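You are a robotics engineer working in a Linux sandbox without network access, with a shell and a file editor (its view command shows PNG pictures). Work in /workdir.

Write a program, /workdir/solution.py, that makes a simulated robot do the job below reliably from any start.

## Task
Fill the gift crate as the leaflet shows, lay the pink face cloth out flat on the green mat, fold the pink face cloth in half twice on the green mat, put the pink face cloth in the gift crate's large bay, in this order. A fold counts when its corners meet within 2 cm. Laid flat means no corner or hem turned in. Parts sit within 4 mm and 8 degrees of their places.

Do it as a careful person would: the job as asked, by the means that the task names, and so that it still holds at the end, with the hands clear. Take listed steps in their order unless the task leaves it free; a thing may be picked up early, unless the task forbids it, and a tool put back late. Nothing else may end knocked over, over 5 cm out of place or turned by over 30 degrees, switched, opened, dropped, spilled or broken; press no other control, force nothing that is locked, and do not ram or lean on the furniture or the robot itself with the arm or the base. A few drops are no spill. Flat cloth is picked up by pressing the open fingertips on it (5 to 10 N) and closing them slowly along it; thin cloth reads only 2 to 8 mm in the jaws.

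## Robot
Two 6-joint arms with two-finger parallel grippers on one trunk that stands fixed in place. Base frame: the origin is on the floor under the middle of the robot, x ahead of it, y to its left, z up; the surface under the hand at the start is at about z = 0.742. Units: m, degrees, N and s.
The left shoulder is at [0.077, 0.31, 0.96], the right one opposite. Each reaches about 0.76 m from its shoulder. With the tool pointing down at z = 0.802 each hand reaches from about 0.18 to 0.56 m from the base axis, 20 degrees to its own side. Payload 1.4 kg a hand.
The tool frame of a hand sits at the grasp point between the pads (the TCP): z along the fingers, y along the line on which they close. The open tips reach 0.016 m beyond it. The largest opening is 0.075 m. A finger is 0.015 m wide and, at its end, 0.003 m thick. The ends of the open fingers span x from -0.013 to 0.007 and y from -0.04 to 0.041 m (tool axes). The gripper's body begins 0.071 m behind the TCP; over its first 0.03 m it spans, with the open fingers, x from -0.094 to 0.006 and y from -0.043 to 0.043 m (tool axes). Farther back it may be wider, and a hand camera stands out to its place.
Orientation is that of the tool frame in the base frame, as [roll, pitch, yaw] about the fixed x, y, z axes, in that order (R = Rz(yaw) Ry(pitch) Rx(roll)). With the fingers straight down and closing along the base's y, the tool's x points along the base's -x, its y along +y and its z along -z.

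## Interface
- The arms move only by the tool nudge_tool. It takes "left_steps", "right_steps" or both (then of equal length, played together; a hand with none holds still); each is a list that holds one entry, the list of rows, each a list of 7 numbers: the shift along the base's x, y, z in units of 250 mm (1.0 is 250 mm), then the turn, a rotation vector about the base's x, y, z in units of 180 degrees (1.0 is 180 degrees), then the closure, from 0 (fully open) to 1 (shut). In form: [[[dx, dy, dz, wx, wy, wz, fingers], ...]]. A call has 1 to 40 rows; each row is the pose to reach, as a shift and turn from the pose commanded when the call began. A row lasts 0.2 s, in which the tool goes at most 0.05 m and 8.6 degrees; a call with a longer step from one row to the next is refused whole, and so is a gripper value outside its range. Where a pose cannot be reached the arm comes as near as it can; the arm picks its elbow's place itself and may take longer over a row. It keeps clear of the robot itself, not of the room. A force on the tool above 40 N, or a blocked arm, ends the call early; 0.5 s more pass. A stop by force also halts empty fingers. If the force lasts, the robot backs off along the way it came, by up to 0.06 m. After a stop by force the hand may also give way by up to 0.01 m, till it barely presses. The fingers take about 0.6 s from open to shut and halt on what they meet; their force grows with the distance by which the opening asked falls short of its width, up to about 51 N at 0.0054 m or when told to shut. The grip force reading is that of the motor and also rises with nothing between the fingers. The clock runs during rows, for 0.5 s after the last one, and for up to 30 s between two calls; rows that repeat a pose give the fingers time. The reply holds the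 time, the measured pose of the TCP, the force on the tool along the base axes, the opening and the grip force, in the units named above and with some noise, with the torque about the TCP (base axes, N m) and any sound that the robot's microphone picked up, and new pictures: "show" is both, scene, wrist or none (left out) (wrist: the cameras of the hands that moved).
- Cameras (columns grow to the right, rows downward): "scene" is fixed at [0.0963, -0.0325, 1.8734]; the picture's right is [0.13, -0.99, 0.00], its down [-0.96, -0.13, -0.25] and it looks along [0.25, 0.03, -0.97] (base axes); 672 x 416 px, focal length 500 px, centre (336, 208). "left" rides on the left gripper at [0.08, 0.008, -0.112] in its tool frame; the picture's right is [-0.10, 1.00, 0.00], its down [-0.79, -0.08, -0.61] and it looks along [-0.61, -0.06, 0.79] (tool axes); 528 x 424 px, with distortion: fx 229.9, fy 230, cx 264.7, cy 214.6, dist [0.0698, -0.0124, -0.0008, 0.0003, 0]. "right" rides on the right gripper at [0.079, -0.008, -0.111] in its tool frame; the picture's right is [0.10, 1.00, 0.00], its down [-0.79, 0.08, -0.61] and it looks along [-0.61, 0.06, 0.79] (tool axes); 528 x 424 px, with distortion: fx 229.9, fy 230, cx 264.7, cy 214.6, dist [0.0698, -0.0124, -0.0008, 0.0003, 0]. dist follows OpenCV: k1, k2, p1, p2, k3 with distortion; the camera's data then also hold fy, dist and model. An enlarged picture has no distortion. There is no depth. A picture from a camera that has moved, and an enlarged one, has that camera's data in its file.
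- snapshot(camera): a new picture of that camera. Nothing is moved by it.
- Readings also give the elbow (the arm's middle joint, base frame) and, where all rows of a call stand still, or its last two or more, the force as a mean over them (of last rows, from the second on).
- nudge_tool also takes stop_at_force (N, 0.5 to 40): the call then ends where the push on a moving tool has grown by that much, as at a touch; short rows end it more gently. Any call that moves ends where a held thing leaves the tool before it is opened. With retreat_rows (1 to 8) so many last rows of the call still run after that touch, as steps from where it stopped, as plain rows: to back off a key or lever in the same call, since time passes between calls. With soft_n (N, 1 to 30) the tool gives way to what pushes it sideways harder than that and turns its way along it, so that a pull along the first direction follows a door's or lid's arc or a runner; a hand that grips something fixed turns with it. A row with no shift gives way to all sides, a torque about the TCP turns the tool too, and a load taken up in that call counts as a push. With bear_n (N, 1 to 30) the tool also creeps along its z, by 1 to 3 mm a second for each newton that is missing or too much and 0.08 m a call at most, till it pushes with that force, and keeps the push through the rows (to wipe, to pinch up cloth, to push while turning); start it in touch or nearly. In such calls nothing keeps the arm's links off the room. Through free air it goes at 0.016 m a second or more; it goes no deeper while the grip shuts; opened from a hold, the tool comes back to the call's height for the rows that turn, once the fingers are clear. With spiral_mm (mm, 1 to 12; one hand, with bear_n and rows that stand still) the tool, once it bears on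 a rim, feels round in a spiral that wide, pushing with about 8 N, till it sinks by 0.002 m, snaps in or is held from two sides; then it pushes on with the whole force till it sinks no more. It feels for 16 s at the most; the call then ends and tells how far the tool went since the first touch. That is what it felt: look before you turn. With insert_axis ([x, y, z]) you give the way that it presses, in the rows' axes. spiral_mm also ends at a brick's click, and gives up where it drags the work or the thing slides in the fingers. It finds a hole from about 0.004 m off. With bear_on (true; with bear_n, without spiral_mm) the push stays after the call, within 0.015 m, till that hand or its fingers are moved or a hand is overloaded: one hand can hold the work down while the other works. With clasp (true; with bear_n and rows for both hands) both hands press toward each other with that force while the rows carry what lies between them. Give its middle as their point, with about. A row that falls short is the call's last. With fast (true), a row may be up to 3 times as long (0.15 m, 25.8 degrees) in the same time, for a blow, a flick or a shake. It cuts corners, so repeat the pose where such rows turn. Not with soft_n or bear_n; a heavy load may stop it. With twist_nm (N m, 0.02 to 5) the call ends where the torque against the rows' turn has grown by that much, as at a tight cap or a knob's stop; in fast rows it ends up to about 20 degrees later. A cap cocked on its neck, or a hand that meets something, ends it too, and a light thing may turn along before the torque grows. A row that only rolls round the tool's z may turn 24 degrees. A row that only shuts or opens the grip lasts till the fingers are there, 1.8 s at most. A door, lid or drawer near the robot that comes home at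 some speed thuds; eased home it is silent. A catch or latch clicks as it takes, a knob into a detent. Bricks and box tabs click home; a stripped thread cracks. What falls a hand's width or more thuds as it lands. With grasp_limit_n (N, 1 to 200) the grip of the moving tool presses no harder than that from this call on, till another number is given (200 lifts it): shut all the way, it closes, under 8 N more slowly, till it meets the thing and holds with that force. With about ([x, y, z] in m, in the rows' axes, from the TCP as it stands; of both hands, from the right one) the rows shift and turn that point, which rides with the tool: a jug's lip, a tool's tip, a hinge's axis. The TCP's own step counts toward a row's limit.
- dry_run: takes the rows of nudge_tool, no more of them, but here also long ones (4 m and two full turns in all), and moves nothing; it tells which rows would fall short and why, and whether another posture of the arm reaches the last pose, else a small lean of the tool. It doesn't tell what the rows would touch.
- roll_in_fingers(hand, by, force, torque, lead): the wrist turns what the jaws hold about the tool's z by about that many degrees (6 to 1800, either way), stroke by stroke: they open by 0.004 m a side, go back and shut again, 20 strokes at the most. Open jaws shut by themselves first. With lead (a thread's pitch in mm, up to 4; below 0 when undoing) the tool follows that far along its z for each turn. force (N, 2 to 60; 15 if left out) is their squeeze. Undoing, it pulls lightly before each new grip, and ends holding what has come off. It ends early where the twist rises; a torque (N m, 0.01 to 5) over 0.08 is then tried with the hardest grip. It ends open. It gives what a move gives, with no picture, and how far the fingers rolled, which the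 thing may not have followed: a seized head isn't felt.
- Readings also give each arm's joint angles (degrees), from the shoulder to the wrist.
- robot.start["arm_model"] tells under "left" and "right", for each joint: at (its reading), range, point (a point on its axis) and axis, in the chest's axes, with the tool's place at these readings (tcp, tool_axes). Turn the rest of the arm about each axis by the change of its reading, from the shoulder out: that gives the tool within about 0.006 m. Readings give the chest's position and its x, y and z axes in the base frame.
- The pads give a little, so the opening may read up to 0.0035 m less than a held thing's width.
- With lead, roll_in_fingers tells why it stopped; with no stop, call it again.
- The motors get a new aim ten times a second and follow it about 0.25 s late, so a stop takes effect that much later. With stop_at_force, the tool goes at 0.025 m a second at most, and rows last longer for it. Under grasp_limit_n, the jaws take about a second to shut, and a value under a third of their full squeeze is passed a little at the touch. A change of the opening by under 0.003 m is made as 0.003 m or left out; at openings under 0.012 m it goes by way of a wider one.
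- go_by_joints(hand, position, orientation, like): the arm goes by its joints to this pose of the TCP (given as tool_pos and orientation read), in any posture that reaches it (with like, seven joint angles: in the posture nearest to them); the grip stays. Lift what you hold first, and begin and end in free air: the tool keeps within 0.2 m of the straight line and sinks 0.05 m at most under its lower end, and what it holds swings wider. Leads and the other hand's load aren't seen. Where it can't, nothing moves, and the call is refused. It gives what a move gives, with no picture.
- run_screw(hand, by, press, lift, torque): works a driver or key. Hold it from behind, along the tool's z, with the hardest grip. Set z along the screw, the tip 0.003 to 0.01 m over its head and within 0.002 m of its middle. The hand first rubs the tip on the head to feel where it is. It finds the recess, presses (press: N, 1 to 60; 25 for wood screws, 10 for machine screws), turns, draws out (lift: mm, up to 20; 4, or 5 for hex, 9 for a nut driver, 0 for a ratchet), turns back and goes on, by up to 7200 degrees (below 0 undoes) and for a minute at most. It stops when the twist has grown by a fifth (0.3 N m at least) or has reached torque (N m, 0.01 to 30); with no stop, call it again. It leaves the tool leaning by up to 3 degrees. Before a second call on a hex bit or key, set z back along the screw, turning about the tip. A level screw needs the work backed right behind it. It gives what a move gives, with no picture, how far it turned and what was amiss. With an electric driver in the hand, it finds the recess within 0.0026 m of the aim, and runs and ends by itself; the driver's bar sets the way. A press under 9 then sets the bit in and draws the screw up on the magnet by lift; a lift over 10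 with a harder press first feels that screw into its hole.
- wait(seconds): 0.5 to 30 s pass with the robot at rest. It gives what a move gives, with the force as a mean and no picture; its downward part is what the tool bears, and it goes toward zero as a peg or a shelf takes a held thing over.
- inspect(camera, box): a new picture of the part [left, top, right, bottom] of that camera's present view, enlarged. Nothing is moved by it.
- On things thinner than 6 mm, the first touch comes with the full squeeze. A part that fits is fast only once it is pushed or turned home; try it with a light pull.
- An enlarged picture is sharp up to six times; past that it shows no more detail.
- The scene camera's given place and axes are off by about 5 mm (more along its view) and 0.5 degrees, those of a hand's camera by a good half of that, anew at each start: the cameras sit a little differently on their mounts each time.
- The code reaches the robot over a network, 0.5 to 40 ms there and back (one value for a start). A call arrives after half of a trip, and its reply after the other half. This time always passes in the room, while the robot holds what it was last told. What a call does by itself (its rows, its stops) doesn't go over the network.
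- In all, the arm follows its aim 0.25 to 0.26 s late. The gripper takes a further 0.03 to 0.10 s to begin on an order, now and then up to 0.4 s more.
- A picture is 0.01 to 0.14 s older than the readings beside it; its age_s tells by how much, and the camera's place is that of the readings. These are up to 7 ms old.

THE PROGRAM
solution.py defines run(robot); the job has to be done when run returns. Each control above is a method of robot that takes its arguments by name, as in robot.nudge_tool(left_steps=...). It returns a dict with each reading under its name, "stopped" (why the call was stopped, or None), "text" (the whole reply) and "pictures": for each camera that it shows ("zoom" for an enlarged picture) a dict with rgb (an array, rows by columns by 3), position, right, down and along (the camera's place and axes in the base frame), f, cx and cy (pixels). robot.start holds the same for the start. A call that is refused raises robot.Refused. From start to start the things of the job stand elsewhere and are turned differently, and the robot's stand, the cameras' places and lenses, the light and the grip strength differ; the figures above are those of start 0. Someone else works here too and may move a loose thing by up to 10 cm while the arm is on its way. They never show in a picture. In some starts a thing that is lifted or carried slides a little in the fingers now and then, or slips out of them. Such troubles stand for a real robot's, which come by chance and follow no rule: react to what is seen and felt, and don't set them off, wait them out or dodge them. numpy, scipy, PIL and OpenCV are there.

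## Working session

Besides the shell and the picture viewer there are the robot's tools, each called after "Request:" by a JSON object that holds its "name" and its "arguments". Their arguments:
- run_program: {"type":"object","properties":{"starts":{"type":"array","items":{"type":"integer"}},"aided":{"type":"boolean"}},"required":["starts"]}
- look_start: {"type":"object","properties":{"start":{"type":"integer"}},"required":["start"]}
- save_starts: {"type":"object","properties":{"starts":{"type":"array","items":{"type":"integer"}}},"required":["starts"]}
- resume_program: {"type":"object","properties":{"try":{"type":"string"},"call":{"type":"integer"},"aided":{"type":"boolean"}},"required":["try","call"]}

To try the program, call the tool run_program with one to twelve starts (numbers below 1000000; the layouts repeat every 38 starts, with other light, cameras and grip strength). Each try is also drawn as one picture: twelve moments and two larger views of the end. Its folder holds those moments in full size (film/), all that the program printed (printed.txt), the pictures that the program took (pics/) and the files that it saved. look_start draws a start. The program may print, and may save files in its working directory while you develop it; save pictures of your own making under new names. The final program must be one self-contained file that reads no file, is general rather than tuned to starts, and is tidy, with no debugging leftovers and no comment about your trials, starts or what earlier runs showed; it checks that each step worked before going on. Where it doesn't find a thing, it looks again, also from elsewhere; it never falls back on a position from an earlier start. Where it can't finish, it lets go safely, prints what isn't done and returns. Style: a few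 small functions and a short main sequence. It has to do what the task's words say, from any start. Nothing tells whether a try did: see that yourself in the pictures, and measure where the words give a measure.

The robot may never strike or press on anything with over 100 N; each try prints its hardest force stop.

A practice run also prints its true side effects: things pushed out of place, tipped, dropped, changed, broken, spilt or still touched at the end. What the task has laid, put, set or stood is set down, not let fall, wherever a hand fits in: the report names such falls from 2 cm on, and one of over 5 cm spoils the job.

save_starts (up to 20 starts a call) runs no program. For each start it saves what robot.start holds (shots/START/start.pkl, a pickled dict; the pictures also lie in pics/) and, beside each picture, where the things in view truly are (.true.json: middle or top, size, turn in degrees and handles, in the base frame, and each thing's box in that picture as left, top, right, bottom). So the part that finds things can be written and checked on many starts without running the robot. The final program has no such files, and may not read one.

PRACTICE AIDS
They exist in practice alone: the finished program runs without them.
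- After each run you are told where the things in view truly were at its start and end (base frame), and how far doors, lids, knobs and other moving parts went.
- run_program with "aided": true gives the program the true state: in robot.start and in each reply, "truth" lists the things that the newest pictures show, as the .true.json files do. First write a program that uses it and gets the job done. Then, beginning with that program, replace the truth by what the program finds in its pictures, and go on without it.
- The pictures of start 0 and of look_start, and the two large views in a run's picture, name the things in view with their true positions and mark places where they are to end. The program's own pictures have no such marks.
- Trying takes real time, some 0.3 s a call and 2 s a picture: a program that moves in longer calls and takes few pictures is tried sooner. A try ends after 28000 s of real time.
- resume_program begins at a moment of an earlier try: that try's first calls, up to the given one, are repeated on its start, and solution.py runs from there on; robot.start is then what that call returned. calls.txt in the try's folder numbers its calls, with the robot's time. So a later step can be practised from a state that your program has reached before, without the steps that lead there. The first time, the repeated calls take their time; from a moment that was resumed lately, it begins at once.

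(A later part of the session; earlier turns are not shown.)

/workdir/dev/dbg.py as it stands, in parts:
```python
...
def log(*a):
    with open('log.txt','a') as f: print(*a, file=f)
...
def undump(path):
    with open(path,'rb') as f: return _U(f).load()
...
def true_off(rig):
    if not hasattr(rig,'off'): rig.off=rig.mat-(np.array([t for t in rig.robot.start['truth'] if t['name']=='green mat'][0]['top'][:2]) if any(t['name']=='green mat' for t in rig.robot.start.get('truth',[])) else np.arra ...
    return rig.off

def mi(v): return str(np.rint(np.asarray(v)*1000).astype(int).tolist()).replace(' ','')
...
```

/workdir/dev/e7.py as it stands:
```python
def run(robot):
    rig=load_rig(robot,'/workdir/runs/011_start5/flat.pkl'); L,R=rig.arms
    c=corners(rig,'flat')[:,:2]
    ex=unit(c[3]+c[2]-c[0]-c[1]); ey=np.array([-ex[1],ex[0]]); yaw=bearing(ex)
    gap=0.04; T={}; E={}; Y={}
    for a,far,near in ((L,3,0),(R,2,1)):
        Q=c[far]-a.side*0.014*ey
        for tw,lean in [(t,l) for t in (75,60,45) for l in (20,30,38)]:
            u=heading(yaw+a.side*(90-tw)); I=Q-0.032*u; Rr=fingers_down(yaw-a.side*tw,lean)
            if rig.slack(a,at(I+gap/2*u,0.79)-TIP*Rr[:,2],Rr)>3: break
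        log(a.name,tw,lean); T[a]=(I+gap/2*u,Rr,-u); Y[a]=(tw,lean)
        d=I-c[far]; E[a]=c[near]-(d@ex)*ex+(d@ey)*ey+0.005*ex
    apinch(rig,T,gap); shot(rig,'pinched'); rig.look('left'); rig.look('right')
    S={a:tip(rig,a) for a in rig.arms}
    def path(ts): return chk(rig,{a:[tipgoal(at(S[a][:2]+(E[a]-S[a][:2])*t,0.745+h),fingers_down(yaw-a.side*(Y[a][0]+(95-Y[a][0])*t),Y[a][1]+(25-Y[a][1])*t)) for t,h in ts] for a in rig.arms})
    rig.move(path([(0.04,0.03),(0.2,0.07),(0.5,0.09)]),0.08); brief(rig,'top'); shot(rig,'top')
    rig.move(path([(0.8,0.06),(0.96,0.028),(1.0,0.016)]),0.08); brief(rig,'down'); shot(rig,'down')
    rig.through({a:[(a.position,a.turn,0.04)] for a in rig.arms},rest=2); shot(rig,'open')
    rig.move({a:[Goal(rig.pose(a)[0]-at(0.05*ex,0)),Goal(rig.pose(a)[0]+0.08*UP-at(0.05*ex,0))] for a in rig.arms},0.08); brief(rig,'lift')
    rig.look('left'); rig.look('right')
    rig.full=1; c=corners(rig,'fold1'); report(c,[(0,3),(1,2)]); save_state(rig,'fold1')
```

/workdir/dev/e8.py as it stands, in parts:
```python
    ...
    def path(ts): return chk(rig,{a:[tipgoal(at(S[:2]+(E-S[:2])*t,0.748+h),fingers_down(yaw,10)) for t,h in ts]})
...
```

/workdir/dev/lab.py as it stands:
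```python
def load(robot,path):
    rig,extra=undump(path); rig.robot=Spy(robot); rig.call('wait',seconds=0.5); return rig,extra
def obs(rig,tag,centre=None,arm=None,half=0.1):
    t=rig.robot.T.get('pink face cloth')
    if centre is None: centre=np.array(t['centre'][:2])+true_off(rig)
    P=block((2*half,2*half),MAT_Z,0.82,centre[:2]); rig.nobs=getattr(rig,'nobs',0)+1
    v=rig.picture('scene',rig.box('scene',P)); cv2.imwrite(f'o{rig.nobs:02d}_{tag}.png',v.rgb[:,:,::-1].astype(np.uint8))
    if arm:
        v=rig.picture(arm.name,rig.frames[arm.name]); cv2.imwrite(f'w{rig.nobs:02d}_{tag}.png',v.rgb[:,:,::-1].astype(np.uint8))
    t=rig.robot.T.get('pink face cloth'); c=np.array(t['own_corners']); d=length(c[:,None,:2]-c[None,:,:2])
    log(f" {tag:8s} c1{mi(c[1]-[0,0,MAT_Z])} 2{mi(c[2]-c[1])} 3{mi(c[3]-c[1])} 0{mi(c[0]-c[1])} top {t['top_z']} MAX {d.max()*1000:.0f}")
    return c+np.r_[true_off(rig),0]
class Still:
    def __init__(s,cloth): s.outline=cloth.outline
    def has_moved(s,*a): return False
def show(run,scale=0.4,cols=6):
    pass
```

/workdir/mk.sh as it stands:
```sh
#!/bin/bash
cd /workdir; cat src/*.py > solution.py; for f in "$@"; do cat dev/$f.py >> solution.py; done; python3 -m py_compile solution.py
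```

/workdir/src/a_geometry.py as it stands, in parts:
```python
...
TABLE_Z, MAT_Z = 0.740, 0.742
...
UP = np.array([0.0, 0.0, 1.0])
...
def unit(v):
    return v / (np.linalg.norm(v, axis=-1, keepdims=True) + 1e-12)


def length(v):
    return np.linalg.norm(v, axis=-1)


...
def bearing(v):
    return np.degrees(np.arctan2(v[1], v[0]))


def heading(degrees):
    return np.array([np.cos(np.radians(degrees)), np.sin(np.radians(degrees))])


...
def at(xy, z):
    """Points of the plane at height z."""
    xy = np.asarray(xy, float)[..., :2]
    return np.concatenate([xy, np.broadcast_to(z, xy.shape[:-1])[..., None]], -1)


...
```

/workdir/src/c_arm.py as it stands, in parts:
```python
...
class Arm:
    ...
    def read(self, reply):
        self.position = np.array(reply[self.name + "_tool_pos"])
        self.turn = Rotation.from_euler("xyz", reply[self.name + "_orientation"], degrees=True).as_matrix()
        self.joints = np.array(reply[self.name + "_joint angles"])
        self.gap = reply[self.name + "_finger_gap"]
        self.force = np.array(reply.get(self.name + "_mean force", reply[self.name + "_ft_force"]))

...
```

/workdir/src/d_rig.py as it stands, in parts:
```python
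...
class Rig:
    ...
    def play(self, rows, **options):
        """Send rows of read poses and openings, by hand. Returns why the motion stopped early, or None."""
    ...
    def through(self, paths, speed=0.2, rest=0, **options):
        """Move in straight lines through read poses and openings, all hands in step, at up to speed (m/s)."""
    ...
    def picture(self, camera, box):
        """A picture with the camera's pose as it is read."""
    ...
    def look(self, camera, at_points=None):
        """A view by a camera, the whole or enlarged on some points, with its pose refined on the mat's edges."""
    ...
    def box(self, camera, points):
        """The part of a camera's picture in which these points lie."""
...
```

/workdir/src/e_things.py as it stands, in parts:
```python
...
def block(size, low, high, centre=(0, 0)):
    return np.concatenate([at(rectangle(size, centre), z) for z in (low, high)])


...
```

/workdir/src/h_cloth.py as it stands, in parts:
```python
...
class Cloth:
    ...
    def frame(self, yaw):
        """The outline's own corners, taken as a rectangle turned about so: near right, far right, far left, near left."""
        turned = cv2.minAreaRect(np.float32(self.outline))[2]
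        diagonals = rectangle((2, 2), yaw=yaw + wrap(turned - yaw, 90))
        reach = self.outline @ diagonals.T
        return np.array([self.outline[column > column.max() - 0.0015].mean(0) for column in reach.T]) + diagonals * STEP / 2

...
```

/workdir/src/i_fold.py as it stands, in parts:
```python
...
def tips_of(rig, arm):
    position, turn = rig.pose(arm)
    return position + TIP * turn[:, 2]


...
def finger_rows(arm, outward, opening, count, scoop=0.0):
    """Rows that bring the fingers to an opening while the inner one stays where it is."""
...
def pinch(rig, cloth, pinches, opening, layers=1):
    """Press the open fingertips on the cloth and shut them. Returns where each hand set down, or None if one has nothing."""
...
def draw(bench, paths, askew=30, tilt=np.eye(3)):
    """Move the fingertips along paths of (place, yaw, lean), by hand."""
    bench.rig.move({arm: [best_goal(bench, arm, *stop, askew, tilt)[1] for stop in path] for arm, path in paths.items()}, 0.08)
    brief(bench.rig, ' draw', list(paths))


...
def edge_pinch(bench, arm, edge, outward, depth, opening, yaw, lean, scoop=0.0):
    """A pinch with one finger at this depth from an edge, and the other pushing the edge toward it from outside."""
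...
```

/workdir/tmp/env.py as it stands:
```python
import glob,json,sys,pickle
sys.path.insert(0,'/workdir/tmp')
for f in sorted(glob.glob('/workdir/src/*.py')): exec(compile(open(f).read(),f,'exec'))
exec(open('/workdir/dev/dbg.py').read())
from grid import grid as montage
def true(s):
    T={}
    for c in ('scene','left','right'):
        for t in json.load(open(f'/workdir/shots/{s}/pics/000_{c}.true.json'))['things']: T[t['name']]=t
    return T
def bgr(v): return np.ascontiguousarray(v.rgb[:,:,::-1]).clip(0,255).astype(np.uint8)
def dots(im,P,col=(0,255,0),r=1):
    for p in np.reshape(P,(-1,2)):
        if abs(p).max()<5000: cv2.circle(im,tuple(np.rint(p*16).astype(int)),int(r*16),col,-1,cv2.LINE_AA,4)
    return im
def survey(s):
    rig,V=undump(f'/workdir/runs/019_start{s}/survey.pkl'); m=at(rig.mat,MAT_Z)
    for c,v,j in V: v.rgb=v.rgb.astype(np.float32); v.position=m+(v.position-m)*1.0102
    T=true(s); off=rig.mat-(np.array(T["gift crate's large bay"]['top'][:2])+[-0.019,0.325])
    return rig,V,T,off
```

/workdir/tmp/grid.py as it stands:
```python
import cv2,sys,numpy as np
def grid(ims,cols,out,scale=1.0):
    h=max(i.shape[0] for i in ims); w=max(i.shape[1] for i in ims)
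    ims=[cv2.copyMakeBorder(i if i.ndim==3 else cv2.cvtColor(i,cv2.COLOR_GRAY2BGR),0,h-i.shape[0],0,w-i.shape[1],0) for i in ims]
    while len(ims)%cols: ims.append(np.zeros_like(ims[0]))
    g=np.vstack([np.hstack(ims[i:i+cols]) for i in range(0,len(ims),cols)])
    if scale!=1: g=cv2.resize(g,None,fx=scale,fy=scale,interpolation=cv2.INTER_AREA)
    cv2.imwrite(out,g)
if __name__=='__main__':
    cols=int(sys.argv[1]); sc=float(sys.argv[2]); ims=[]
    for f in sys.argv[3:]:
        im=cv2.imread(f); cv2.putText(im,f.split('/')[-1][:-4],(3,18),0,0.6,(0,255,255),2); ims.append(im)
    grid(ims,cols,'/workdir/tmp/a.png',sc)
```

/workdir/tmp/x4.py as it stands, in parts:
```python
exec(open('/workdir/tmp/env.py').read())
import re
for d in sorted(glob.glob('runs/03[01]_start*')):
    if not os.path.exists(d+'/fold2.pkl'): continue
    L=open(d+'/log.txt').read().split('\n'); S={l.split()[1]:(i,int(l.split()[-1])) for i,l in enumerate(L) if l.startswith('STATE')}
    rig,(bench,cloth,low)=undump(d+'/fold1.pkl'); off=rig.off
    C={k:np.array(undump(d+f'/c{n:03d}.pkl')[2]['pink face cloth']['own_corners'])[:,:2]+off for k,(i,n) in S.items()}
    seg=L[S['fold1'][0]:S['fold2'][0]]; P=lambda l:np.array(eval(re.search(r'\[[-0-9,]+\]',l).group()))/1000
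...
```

```bash
cd /workdir && cat > tmp/x5.py <<'E'
exec(open('/workdir/tmp/env.py').read())
import re
for d in sorted(glob.glob('runs/03[01]_start*')):
    if not os.path.exists(d+'/fold1.pkl'): continue
    L=open(d+'/log.txt').read().split('\n'); S={l.split()[1]:(i,int(l.split()[-1])) for i,l in enumerate(L) if l.startswith('STATE')}
    rig,(bench,cloth)=undump(d+'/flat.pkl'); off=rig.off
    C={k:np.array(undump(d+f'/c{n:03d}.pkl')[2]['pink face cloth']['own_corners'])[:,:2]+off for k,(i,n) in S.items()}
    seg=L[S['flat'][0]:S['fold1'][0]]; P=lambda l:np.array([eval(m) for m in re.findall(r'[lr] (\[[-0-9,]+\])',l)])/1000
    touch=[P(l) for l in seg if l.startswith(' touch')][-1]; shut=[P(l) for l in seg if l.startswith(' shut')][-1]; end=[P(l) for l in seg if l.startswith(' draw')][-1]
    f0,f1=C['flat'],C['fold1']; q=cloth.frame(0); idx=[np.argmin(length(f0-p)) for p in q]
    u=unit(f0[idx[1]]+f0[idx[2]]-f0[idx[0]]-f0[idx[3]]); R=np.array([u,[-u[1],u[0]]]); out=d[5:].replace('_start','/')
    for k,(far,near) in enumerate(((2,3),(1,0))):
        F,N=idx[far],idx[near]
        out+=f" |{'LR'[k]} e{mi(R@(q[far]-f0[F]))} sh{mi(R@(shut[k,:2]-f0[F]))} slid{mi(R@(f1[N]-f0[N]))} end{mi(R@(end[k,:2]-f1[F]))}z{end[k,2]*1000-742:.0f} r{mi(R@(f1[F]-f1[N]))}"
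    print(out)
E
python3 tmp/x5.py
```

```text
030/1 |L e[1,0] sh[-20,-22] slid[3,-4] end[35,-15]z23 r[-2,-10] |R e[2,0] sh[-19,26] slid[10,-3] end[28,25]z23 r[-3,-6]
030/14 |L e[0,-1] sh[-19,-25] slid[4,-1] end[25,-22]z22 r[4,-5] |R e[1,-1] sh[-22,23] slid[9,-2] end[31,18]z22 r[-3,0]
030/23 |L e[0,0] sh[-20,-23] slid[8,0] end[39,-18]z23 r[-12,-12] |R e[2,0] sh[-17,25] slid[5,-1] end[37,23]z23 r[-7,-6]
030/33 |L e[1,1] sh[-17,-19] slid[5,-2] end[43,-5]z24 r[-14,-23] |R e[1,1] sh[-24,22] slid[10,1] end[39,21]z23 r[-9,-7]
030/5 |L e[4,-2] sh[-14,-25] slid[8,-1] end[31,-22]z23 r[-8,-7] |R e[1,0] sh[-21,26] slid[10,0] end[30,19]z23 r[-4,-3]
030/9 |L e[1,-2] sh[-18,-23] slid[6,0] end[44,-22]z22 r[-15,-7] |R e[1,-1] sh[-20,24] slid[10,2] end[33,19]z23 r[-6,-4]
031/1 |L e[2,-1] sh[-19,-24] slid[-3,-5] end[28,-18]z21 r[18,-1] |R e[1,1] sh[-21,26] slid[5,-1] end[26,21]z20 r[10,1]
031/14 |L e[1,-2] sh[-24,-24] slid[3,-1] end[34,-18]z20 r[7,-3] |R e[2,-1] sh[-20,22] slid[8,0] end[29,20]z22 r[4,-1]
031/19 |L e[2,-2] sh[-19,-25] slid[8,7] end[23,-22]z19 r[12,-9] |R e[1,1] sh[-23,24] slid[-3,2] end[37,15]z21 r[11,3]
031/23 |L e[2,0] sh[-21,-23] slid[-4,-1] end[46,-21]z21 r[1,-2] |R e[4,0] sh[-16,23] slid[9,0] end[32,20]z21 r[-2,1]
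031/33 |L e[2,0] sh[-16,-24] slid[-1,0] end[29,-13]z22 r[12,-12] |R e[2,-1] sh[-19,21] slid[1,4] end[42,16]z20 r[-4,3]
031/5 |L e[3,-1] sh[-16,-25] slid[5,-2] end[26,-18]z21 r[7,-9] |R e[1,1] sh[-24,25] slid[6,0] end[36,19]z21 r[2,-2]
031/8 |L e[1,-1] sh[-21,-27] slid[13,2] end[25,-24]z22 r[3,-8] |R e[2,0] sh[-22,23] slid[7,3] end[29,21]z22 r[8,-3]
031/9 |L e[1,-2] sh[-21,-24] slid[6,-1] end[39,-18]z23 r[-2,-8] |R e[1,1] sh[-22,26] slid[4,2] end[28,22]z20 r[9,-5]
```

```bash
cd /workdir && cat >> dev/lab.py <<'E'
def obs1(rig,tag,centre,half=0.11,top=0.84):
    P=block((2*half,1.2*half),MAT_Z,top,centre[:2]); rig.nobs=getattr(rig,'nobs',0)+1
    v=rig.picture('scene',rig.box('scene',P)); cv2.imwrite(f'o{rig.nobs:02d}_{tag}.png',v.rgb[:,:,::-1].astype(np.uint8))
    t=rig.robot.T.get('pink face cloth'); c=np.array(t['own_corners'])+np.r_[true_off(rig),-MAT_Z]
    log(f" {tag:6s} c0{mi(c[0])} c1{mi(c[1])} 30{mi(c[3]-c[0])} 21{mi(c[2]-c[1])} L-c3{mi(tips_of(rig,rig.left)-MAT_Z*UP-c[3])} R-c2{mi(tips_of(rig,rig.right)-MAT_Z*UP-c[2])}")
    return c
E
cat > dev/x6.py <<'E'
def run(robot):
    rig,(bench,cloth)=load(robot,'/workdir/runs/031_start5/flat.pkl'); rig.look('scene')
    corners = cloth.frame(bench.rig.mat_yaw); home=corners[:2].mean(0)+[0,0.04]; obs1(rig,'start',home,0.15)
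    ahead = unit(corners[1] + corners[2] - corners[0] - corners[3])
    yaw, sides = bearing(ahead), {rig.left: corners[[2, 3]], rig.right: corners[[1, 0]]}
    pinches = {arm: edge_pinch(bench, arm, far + 0.014 * heading(yaw - 90 * arm.side), heading(yaw + 15 * arm.side),
                               0.032, 0.04, yaw - 75 * arm.side, 20) for arm, (far, _) in sides.items()}
    places, ends = pinch(rig, cloth, pinches, 0.04), {}
    obs1(rig,'shut',home,0.15)
    for arm, (far, near) in sides.items():
        held = places[arm] - 0.02 * pinches[arm].outward - far
        ends[arm] = near + held + (0.011 - 2 * held @ ahead) * ahead + 0.001 * heading(yaw - 90)
    paths={}
    for arm, end in ends.items():
        start = tips_of(bench.rig, arm)[:2]
        paths[arm] = [(at(start + share * (end - start), MAT_Z + height), yaw - arm.side * (75 + 20 * share), 20)
                      for share, height in zip((0.04, 0.2, 0.5, 0.8, 0.92, 1.0), (0.03, 0.07, 0.09, 0.055, 0.028, 0.022))]
    for leg in (slice(2),slice(2,3), slice(3, 4),slice(4,5), slice(5, 6)):
        for arm in paths if leg.start == 5 else []: bench.rig.look(arm.name)
        draw(bench, {arm: path[leg] for arm, path in paths.items()}, 30); obs1(rig,f'leg{leg.stop}',home,0.15)
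    rig.play({arm: [(p + 0.002 * UP, turn, gap) for p, turn, gap in finger_rows(arm, -ahead, 0.05, 6)] for arm in rig.arms}); obs1(rig,'open',home,0.15)
    rig.through({arm: [(arm.position + at(-0.03 * ahead, rise), arm.turn, 0.05) for rise in (0.004, 0.08)] for arm in rig.arms}, 0.08); obs1(rig,'end',home,0.15)
E
./mk.sh dbg lab x6
```

```text
(no output)
```

Request:
{"name": "resume_program", "arguments": {"try": "031_start5", "call": 56, "aided": true}}

```text
start 5: the program ran to its end; ended at 144 s after 35 calls; force stops 0; side effects: none; picture: runs/035_start5/film.png
truly, at the start (base frame, m): soap dish middle [0.307, 0.153, 0.753], turned -20.0 degrees; round soap middle [0.422, 0.217, 0.752], turned 49.0 degrees; bath oil vial middle [0.338, 0.242, 0.776], turned 86.0 degrees; salt jar middle [0.566, 0.221, 0.773], turned 124.0 degrees; pink face cloth middle [0.436, -0.08, 0.763], its own corners [[0.425, -0.007, 0.746], [0.382, -0.103, 0.745], [0.491, -0.207, 0.745], [0.482, 0.011, 0.747]], 34% lying open; green mat top [0.433, -0.075, 0.742], turned 90.0 degrees; gift crate's large bay top [0.452, -0.4, 0.745], turned 90.0 degrees; green cap middle [0.311, 0.309, 0.753], turned -90.0 degrees; yellow cap middle [0.353, 0.309, 0.753], turned -90.0 degrees; pink cap middle [0.394, 0.309, 0.753], turned -90.0 degrees; pink cap middle [0.311, 0.35, 0.753], turned -90.0 degrees; yellow cap middle [0.353, 0.35, 0.753], turned -90.0 degrees; green cap middle [0.394, 0.35, 0.753], turned -90.0 degrees; cap tray middle [0.353, 0.35, 0.744], turned -90.0 degrees; yellow cap middle [0.311, 0.392, 0.753], turned -90.0 degrees; green cap middle [0.353, 0.392, 0.753], turned -90.0 degrees
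truly, at the end (base frame, m): soap dish middle [0.307, 0.153, 0.753], turned -20.0 degrees; round soap middle [0.422, 0.217, 0.752], turned 49.0 degrees; bath oil vial middle [0.338, 0.242, 0.776], turned 86.0 degrees; salt jar middle [0.566, 0.221, 0.773], turned 124.0 degrees; pink face cloth middle [0.338, -0.046, 0.748], its own corners [[0.28, 0.094, 0.745], [0.269, -0.172, 0.745], [0.276, -0.173, 0.76], [0.286, 0.085, 0.762]], 52% lying open; green mat top [0.433, -0.075, 0.742], turned 90.0 degrees; gift crate's large bay top [0.452, -0.4, 0.745], turned 90.0 degrees; green cap middle [0.311, 0.309, 0.753], turned -90.0 degrees; yellow cap middle [0.353, 0.309, 0.753], turned -90.0 degrees; pink cap middle [0.394, 0.309, 0.753], turned -90.0 degrees; gift crate middle [0.408, -0.4, 0.756], turned -90.0 degrees; pink cap middle [0.311, 0.35, 0.753], turned -90.0 degrees; yellow cap middle [0.353, 0.35, 0.753], turned -90.0 degrees; cap tray middle [0.353, 0.35, 0.744], turned -90.0 degrees; green cap middle [0.394, 0.35, 0.753], turned -90.0 degrees; yellow cap middle [0.311, 0.392, 0.753], turned -90.0 degrees
```

```bash
cd /workdir && sed -i 's/cut -c1-110/cut -c1-130/' tmp/O && tmp/O 4 0.6
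```

```text
 start  c0[267,90,3] c1[256,-177,3] 30[261,-22,3] 21[259,-18,0] L-c3[-297,475,214] R-c2[-283,-347,220]
 shut  l [510,45,746] gap4.0 r [495,-168,748] gap3.6
 shut   c0[273,89,3] c1[264,-178,3] 30[238,-28,2] 21[229,-4,0] L-c3[-1,-16,-1] R-c2[2,14,3]
 leg2   c0[273,89,3] c1[264,-178,3] 30[188,-22,58] 21[185,-3,56] L-c3[2,-16,1] R-c2[3,15,4]
 leg3   c0[273,89,3] c1[264,-178,3] 30[130,-21,85] 21[129,-1,84] L-c3[0,-15,2] R-c2[1,15,4]
 leg4   c0[273,89,3] c1[264,-178,3] 30[75,-18,51] 21[74,0,49] L-c3[-3,-15,2] R-c2[0,15,4]
 leg5   c0[273,89,3] c1[264,-178,3] 30[51,-17,26] 21[54,2,24] L-c3[-3,-14,2] R-c2[-2,15,3]
 leg6   c0[272,89,3] c1[261,-177,3] 30[33,-15,15] 21[42,2,14] L-c3[-2,-13,2] R-c2[-1,14,3]
 open   c0[272,89,3] c1[261,-177,3] 30[6,-9,17] 21[7,-1,15] L-c3[3,-15,2] R-c2[10,19,4]
 end    c0[272,89,3] c1[261,-177,3] 30[6,-9,17] 21[7,-1,15] L-c3[-21,-18,83] R-c2[-17,25,85]
```

View /workdir/tmp/a.png

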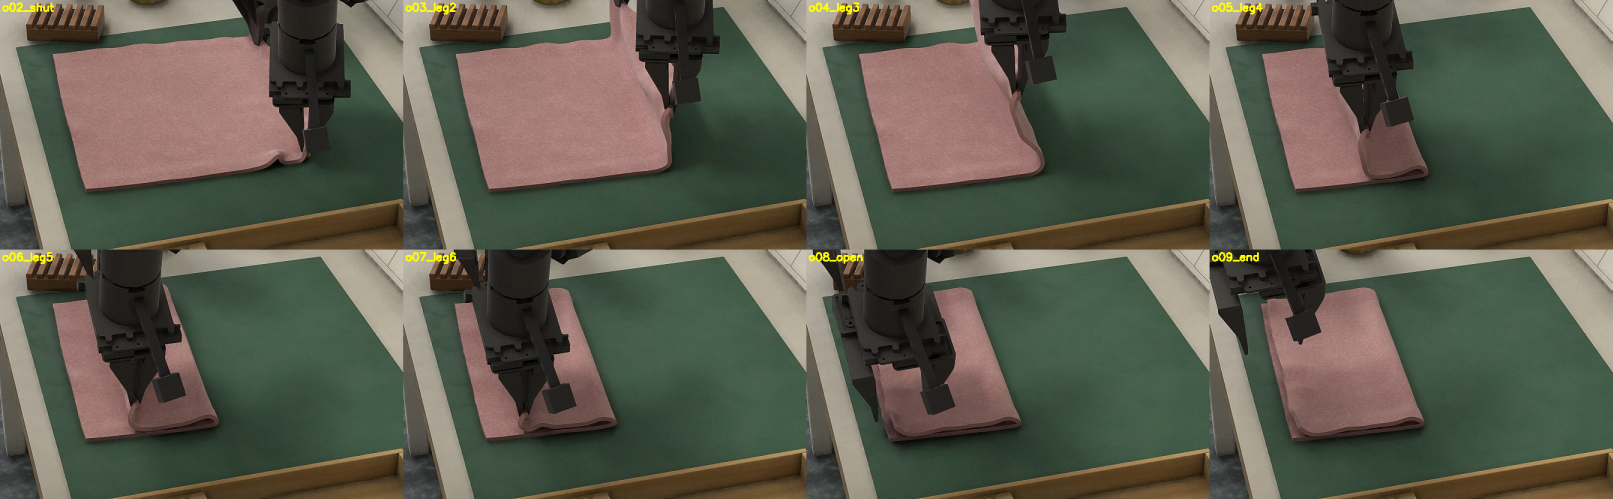

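```bash
cd /workdir && cat > tmp/x5.py <<'E'
exec(open('/workdir/tmp/env.py').read())
import re
rows=[]
for d in sorted(glob.glob('runs/0[23][019]_start*')):
    if not os.path.exists(d+'/fold1.pkl'): continue
    L=open(d+'/log.txt').read().split('\n'); S={l.split()[1]:(i,int(l.split()[-1])) for i,l in enumerate(L) if l.startswith('STATE')}
    try: rig,(bench,cloth)=undump(d+'/flat.pkl')
    except Exception as e: continue
    off=rig.off
    C={k:np.array(undump(d+f'/c{n:03d}.pkl')[2]['pink face cloth']['own_corners'])+np.r_[off,0] for k,(i,n) in S.items()}
    seg=L[S['flat'][0]:S['fold1'][0]]; P=lambda l:np.array([eval(m) for m in re.findall(r'[lr] (\[[-0-9,]+\])',l)])/1000
    try: touch=[P(l) for l in seg if l.startswith(' touch')][-1]; shut=[P(l) for l in seg if l.startswith(' shut')][-1]; end=[P(l) for l in seg if l.startswith(' draw')][-1]
    except Exception: continue
    gaps=[float(g) for g in re.findall(r'gap([\d.]+)',[l for l in seg if l.startswith(' shut')][-1])]
    pre=[l for l in seg if 'film fold1' in l][-1]; pre=[np.array(eval(m))/1000 for m in re.findall(r'(?:30|21)(\[[-0-9,]+\])',pre)]
    f0,f1=C['flat'][:,:2],C['fold1'][:,:2]; q=cloth.frame(0); idx=[np.argmin(length(f0-p)) for p in q]
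    u=unit(f0[idx[1]]+f0[idx[2]]-f0[idx[0]]-f0[idx[3]]); R=np.array([u,[-u[1],u[0]]]); out=d[5:].replace('_start','/').ljust(7)
    for k,(far,near) in enumerate(((2,3),(1,0))):
        F,N=idx[far],idx[near]; depth=0.0193-(R@(touch[k,:2]-f0[F]))[0]; e=(R@(end[k,:2]-f1[F]))[0]
        unroll=(R@(pre[k]-(f1[F]-f1[N])))[0]
        out+=f" |{'LR'[k]} depth {depth*1000:.0f} lat {abs(R@(touch[k,:2]-f0[F]))[1]*1000:.0f} tz {touch[k,2]*1000-742:.0f} cz {C['flat'][F,2]*1000-742:.0f} gap {gaps[k]} end {e*1000:.0f} res {(e-depth)*1000:3.0f} unroll {unroll*1000:.0f} z {C['fold1'][F,2]*1000-742:.0f}"
    print(out)
E
python3 tmp/x5.py
```

```text
029/1   |L depth 30 lat 18 tz 6 cz 3 gap 6.1 end 30 res   0 unroll 30 z 19 |R depth 27 lat 19 tz 7 cz 3 gap 3.4 end 28 res   1 unroll 31 z 17
029/23  |L depth 29 lat 17 tz 1 cz 5 gap 4.0 end 29 res   0 unroll 32 z 17 |R depth 31 lat 17 tz 4 cz 3 gap 4.8 end 35 res   4 unroll 35 z 17
029/5   |L depth 26 lat 18 tz 5 cz 5 gap 3.9 end 28 res   2 unroll 30 z 18 |R depth 30 lat 18 tz 7 cz 3 gap 5.0 end 33 res   3 unroll 35 z 17
029/9   |L depth 30 lat 18 tz 3 cz 3 gap 5.5 end 38 res   7 unroll 34 z 18 |R depth 25 lat 19 tz 9 cz 3 gap 4.1 end 24 res  -1 unroll 30 z 16
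030/1   |L depth 27 lat 19 tz 5 cz 3 gap 4.2 end 35 res   8 unroll 35 z 21 |R depth 27 lat 19 tz 7 cz 3 gap 3.4 end 28 res   0 unroll 30 z 16
030/14  |L depth 29 lat 17 tz 5 cz 4 gap 4.2 end 25 res  -4 unroll 27 z 20 |R depth 32 lat 17 tz 7 cz 3 gap 3.6 end 31 res  -0 unroll 35 z 17
030/23  |L depth 28 lat 18 tz 3 cz 6 gap 4.0 end 39 res  11 unroll 37 z 16 |R depth 27 lat 19 tz 5 cz 3 gap 3.6 end 37 res   9 unroll 37 z 14
030/33  |L depth 30 lat 10 tz 14 cz 3 gap 4.3 end 43 res  13 unroll 60 z 31 |R depth 32 lat 18 tz 7 cz 3 gap 3.9 end 39 res   7 unroll 42 z 16
030/5   |L depth 23 lat 20 tz 8 cz 6 gap 3.7 end 31 res   8 unroll 34 z 17 |R depth 30 lat 18 tz 7 cz 3 gap 3.4 end 30 res  -0 unroll 31 z 16
030/9   |L depth 28 lat 20 tz 3 cz 12 gap 3.8 end 44 res  16 unroll 43 z 17 |R depth 29 lat 17 tz 7 cz 3 gap 3.6 end 33 res   3 unroll 32 z 16
031/1   |L depth 30 lat 19 tz 6 cz 7 gap 4.2 end 28 res  -2 unroll 28 z 19 |R depth 30 lat 19 tz 6 cz 3 gap 3.8 end 26 res  -4 unroll 29 z 17
031/14  |L depth 33 lat 19 tz 5 cz 6 gap 4.2 end 34 res   1 unroll 36 z 20 |R depth 29 lat 16 tz 7 cz 3 gap 3.6 end 29 res   1 unroll 32 z 17
031/19  |L depth 27 lat 19 tz 5 cz 3 gap 4.0 end 23 res  -4 unroll -63 z 22 |R depth 33 lat 18 tz 7 cz 3 gap 4.2 end 37 res   4 unroll -50 z 18
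031/23  |L depth 29 lat 18 tz 2 cz 10 gap 4.2 end 46 res  17 unroll 48 z 14 |R depth 25 lat 17 tz 5 cz 3 gap 3.6 end 32 res   7 unroll 33 z 16
031/33  |L depth 28 lat 13 tz 15 cz 6 gap 4.7 end 29 res   1 unroll 41 z 31 |R depth 29 lat 17 tz 8 cz 3 gap 5.5 end 42 res  13 unroll 46 z 16
031/5   |L depth 24 lat 20 tz 8 cz 6 gap 4.3 end 26 res   3 unroll 28 z 20 |R depth 33 lat 18 tz 7 cz 3 gap 4.0 end 36 res   3 unroll 38 z 16
031/8   |L depth 27 lat 21 tz 5 cz 5 gap 4.4 end 25 res  -2 unroll 31 z 13 |R depth 29 lat 17 tz 6 cz 3 gap 3.8 end 29 res  -0 unroll 32 z 16
031/9   |L depth 31 lat 19 tz 3 cz 11 gap 4.0 end 39 res   8 unroll 40 z 18 |R depth 32 lat 18 tz 6 cz 3 gap 3.4 end 28 res  -4 unroll 30 z 16
```

```bash
cd /workdir && for r in 031_start23 030_start9 030_start23 031_start33; do echo $r; sed -n '/STATE flat/,/STATE fold1/p' runs/$r/log.txt | grep -E "film|CLOTH|shut|touch" | cut -c1-150| sed -e 's/.*| open//'; done; python3 tmp/grid.py 4 0.6 runs/031_start23/s0[23]*.png runs/030_start9/s0[23]*.png
```

```text
031_start23
 touch  l [488,26,744] f[0,0,1] gap40.4 r [488,-200,747] f[-3,-1,2] gap40.0
 shut  l [477,21,743] f[1,1,8] gap4.2 r [478,-193,746] f[4,-2,8] gap3.6
  film fold1 0.5 0.772 30[48,-13] 21[31,7] 01[-9,266] 32[8,246] c1[239,-201]
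  film open 0.5 0.76 30[2,-2] 21[-2,1] 01[-8,266] 32[-4,263] c1[239,-201]
 0.5 top 0.759 30[1,-2] 21[-2,1] 01[-8,266] 32[-5,263] c1[239,-201]
030_start9
 touch  l [505,175,745] f[0,1,1] gap40.0 r [500,-41,749] f[-4,-2,1] gap39.5
 shut  l [496,172,744] f[4,0,8] gap3.8 r [491,-34,748] f[4,0,8] gap3.6
  film fold1 0.48 0.777 30[28,-14] 21[27,3] 01[0,266] 32[1,249] c1[262,-50]
  film open 0.52 0.76 30[-15,-6] 21[-6,-4] 01[-1,267] 32[-10,265] c1[261,-49]
 0.52 top 0.76 30[-15,-6] 21[-6,-4] 01[-1,267] 32[-10,265] c1[261,-49]
030_start23
 touch  l [504,39,745] f[-2,0,0] gap40.4 r [493,-187,747] f[-4,-1,2] gap39.8
 shut  l [493,34,742] f[2,1,8] gap4.0 r [484,-180,746] f[3,-2,7] gap3.6
  film fold1 0.49 0.782 30[24,-19] 21[30,1] 01[14,267] 32[8,247] c1[241,-189]
  film open 0.53 0.76 30[-13,-11] 21[-7,-6] 01[14,267] 32[8,262] c1[241,-189]
 0.53 top 0.76 30[-13,-11] 21[-7,-6] 01[14,267] 32[8,262] c1[241,-189]
031_start33
 touch  l [513,-93,757] f[-1,2,0] gap40.2 r [511,-324,750] f[-3,0,2] gap39.8
 shut  l [505,-104,747] f[5,-1,9] gap4.7 r [501,-320,748] f[3,-2,10] gap5.5
  film fold1 0.51 0.775 30[53,-25] 21[42,3] 01[-9,264] 32[2,236] c1[282,-344]
  film open 0.51 0.767 30[41,-28] 21[-4,3] 01[-10,264] 32[35,233] c1[283,-345]
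 0.51 top 0.773 30[12,-12] 21[-4,3] 01[-10,264] 32[6,249] c1[283,-345]
```

```bash
cd /workdir && cat > tmp/x7.py <<'E'
exec(open('/workdir/tmp/env.py').read())
import re
X=[]
for d in sorted(glob.glob('runs/03[01]_start*')):
    if not os.path.exists(d+'/fold1.pkl'): continue
    L=open(d+'/log.txt').read().split('\n'); S={l.split()[1]:(i,int(l.split()[-1])) for i,l in enumerate(L) if l.startswith('STATE')}
    rig,(bench,cloth,low)=undump(d+'/fold1.pkl'); off=rig.off
    mat,views,T=undump(d+f'/c{S["fold1"][1]:03d}.pkl'); c=np.array(T['pink face cloth']['own_corners'])+np.r_[off,0]
    f0=np.array(undump(d+f'/c{S["flat"][1]:03d}.pkl')[2]['pink face cloth']['own_corners'])
    o=np.argsort(c[:,1]); out=d[5:].replace('_start','/').ljust(7); B=[min(p,key=lambda i:c[i,2]) for p in (o[2:],o[:2])]
    v=unit(c[B[0],:2]-c[B[1],:2]); u=np.array([v[1],-v[0]])
    for k,p in enumerate((o[2:],o[:2])):
        b,t=sorted(p,key=lambda i:c[i,2]); side=length(f0[b]-f0[t]); P=cloth.outline-c[b,:2]; lat=P@v*(1 if k else -1)
        band=(lat>0.015)&(lat<0.05); x=P@u; far=x[band&(x>0.07)].mean(); near=x[band&(x<0.05)].mean(); a=(c[t,:2]-c[b,:2])@u
        pred=2*far-side; X.append((a,pred,near,far-near)); out+=f' | a {a*1000:3.0f} far {far*1000:.0f} near {near*1000:3.0f} side {side*1000:.0f} a-pred {(a-pred)*1000:3.0f}'
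    print(out)
X=np.array(X)*1000; print(np.std(X[:,0]-X[:,1]),np.mean(X[:,0]-X[:,1]),np.polyfit(X[:,1],X[:,0],1))
E
python3 tmp/x7.py
```

```text
030/1   | a  -3 far 129 near  -2 side 266 a-pred   5 | a  -3 far 130 near  -5 side 260 a-pred  -2
030/14  | a   4 far 133 near  -0 side 260 a-pred  -1 | a  -3 far 128 near  -4 side 262 a-pred   3
030/23  | a -12 far 125 near -10 side 266 a-pred   4 | a  -7 far 127 near  -9 side 262 a-pred   1
030/33  | a -15 far 119 near -13 side 263 a-pred   9 | a  -9 far 124 near -11 side 258 a-pred   1
030/5   | a  -8 far 129 near  -6 side 264 a-pred  -2 | a  -4 far 130 near  -5 side 261 a-pred  -4
030/9   | a -15 far 121 near -15 side 265 a-pred   8 | a  -6 far 126 near  -9 side 261 a-pred   3
031/1   | a  18 far 138 near  -0 side 263 a-pred   6 | a  10 far 134 near  -1 side 258 a-pred   1
031/14  | a   7 far 132 near  -2 side 262 a-pred   6 | a   4 far 131 near  -1 side 260 a-pred   3
031/19  | a  13 far 135 near   2 side 266 a-pred   8 | a  11 far 133 near  -1 side 257 a-pred   2
031/23  | a   1 far 130 near  -2 side 263 a-pred   4 | a  -2 far 131 near  -1 side 261 a-pred  -2
031/33  | a  12 far 131 near  -1 side 261 a-pred  11 | a  -4 far 130 near  -2 side 251 a-pred -12
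031/5   | a   6 far 133 near  -0 side 262 a-pred   2 | a   2 far 130 near  -0 side 260 a-pred   1
031/8   | a   4 far 131 near  -1 side 261 a-pred   3 | a   8 far 132 near  -2 side 262 a-pred   6
031/9   | a  -2 far 131 near  -1 side 265 a-pred   2 | a   9 far 132 near  -1 side 261 a-pred   5
4.5422353879344 2.4269169987095816 [0.8344 2.1152]
```

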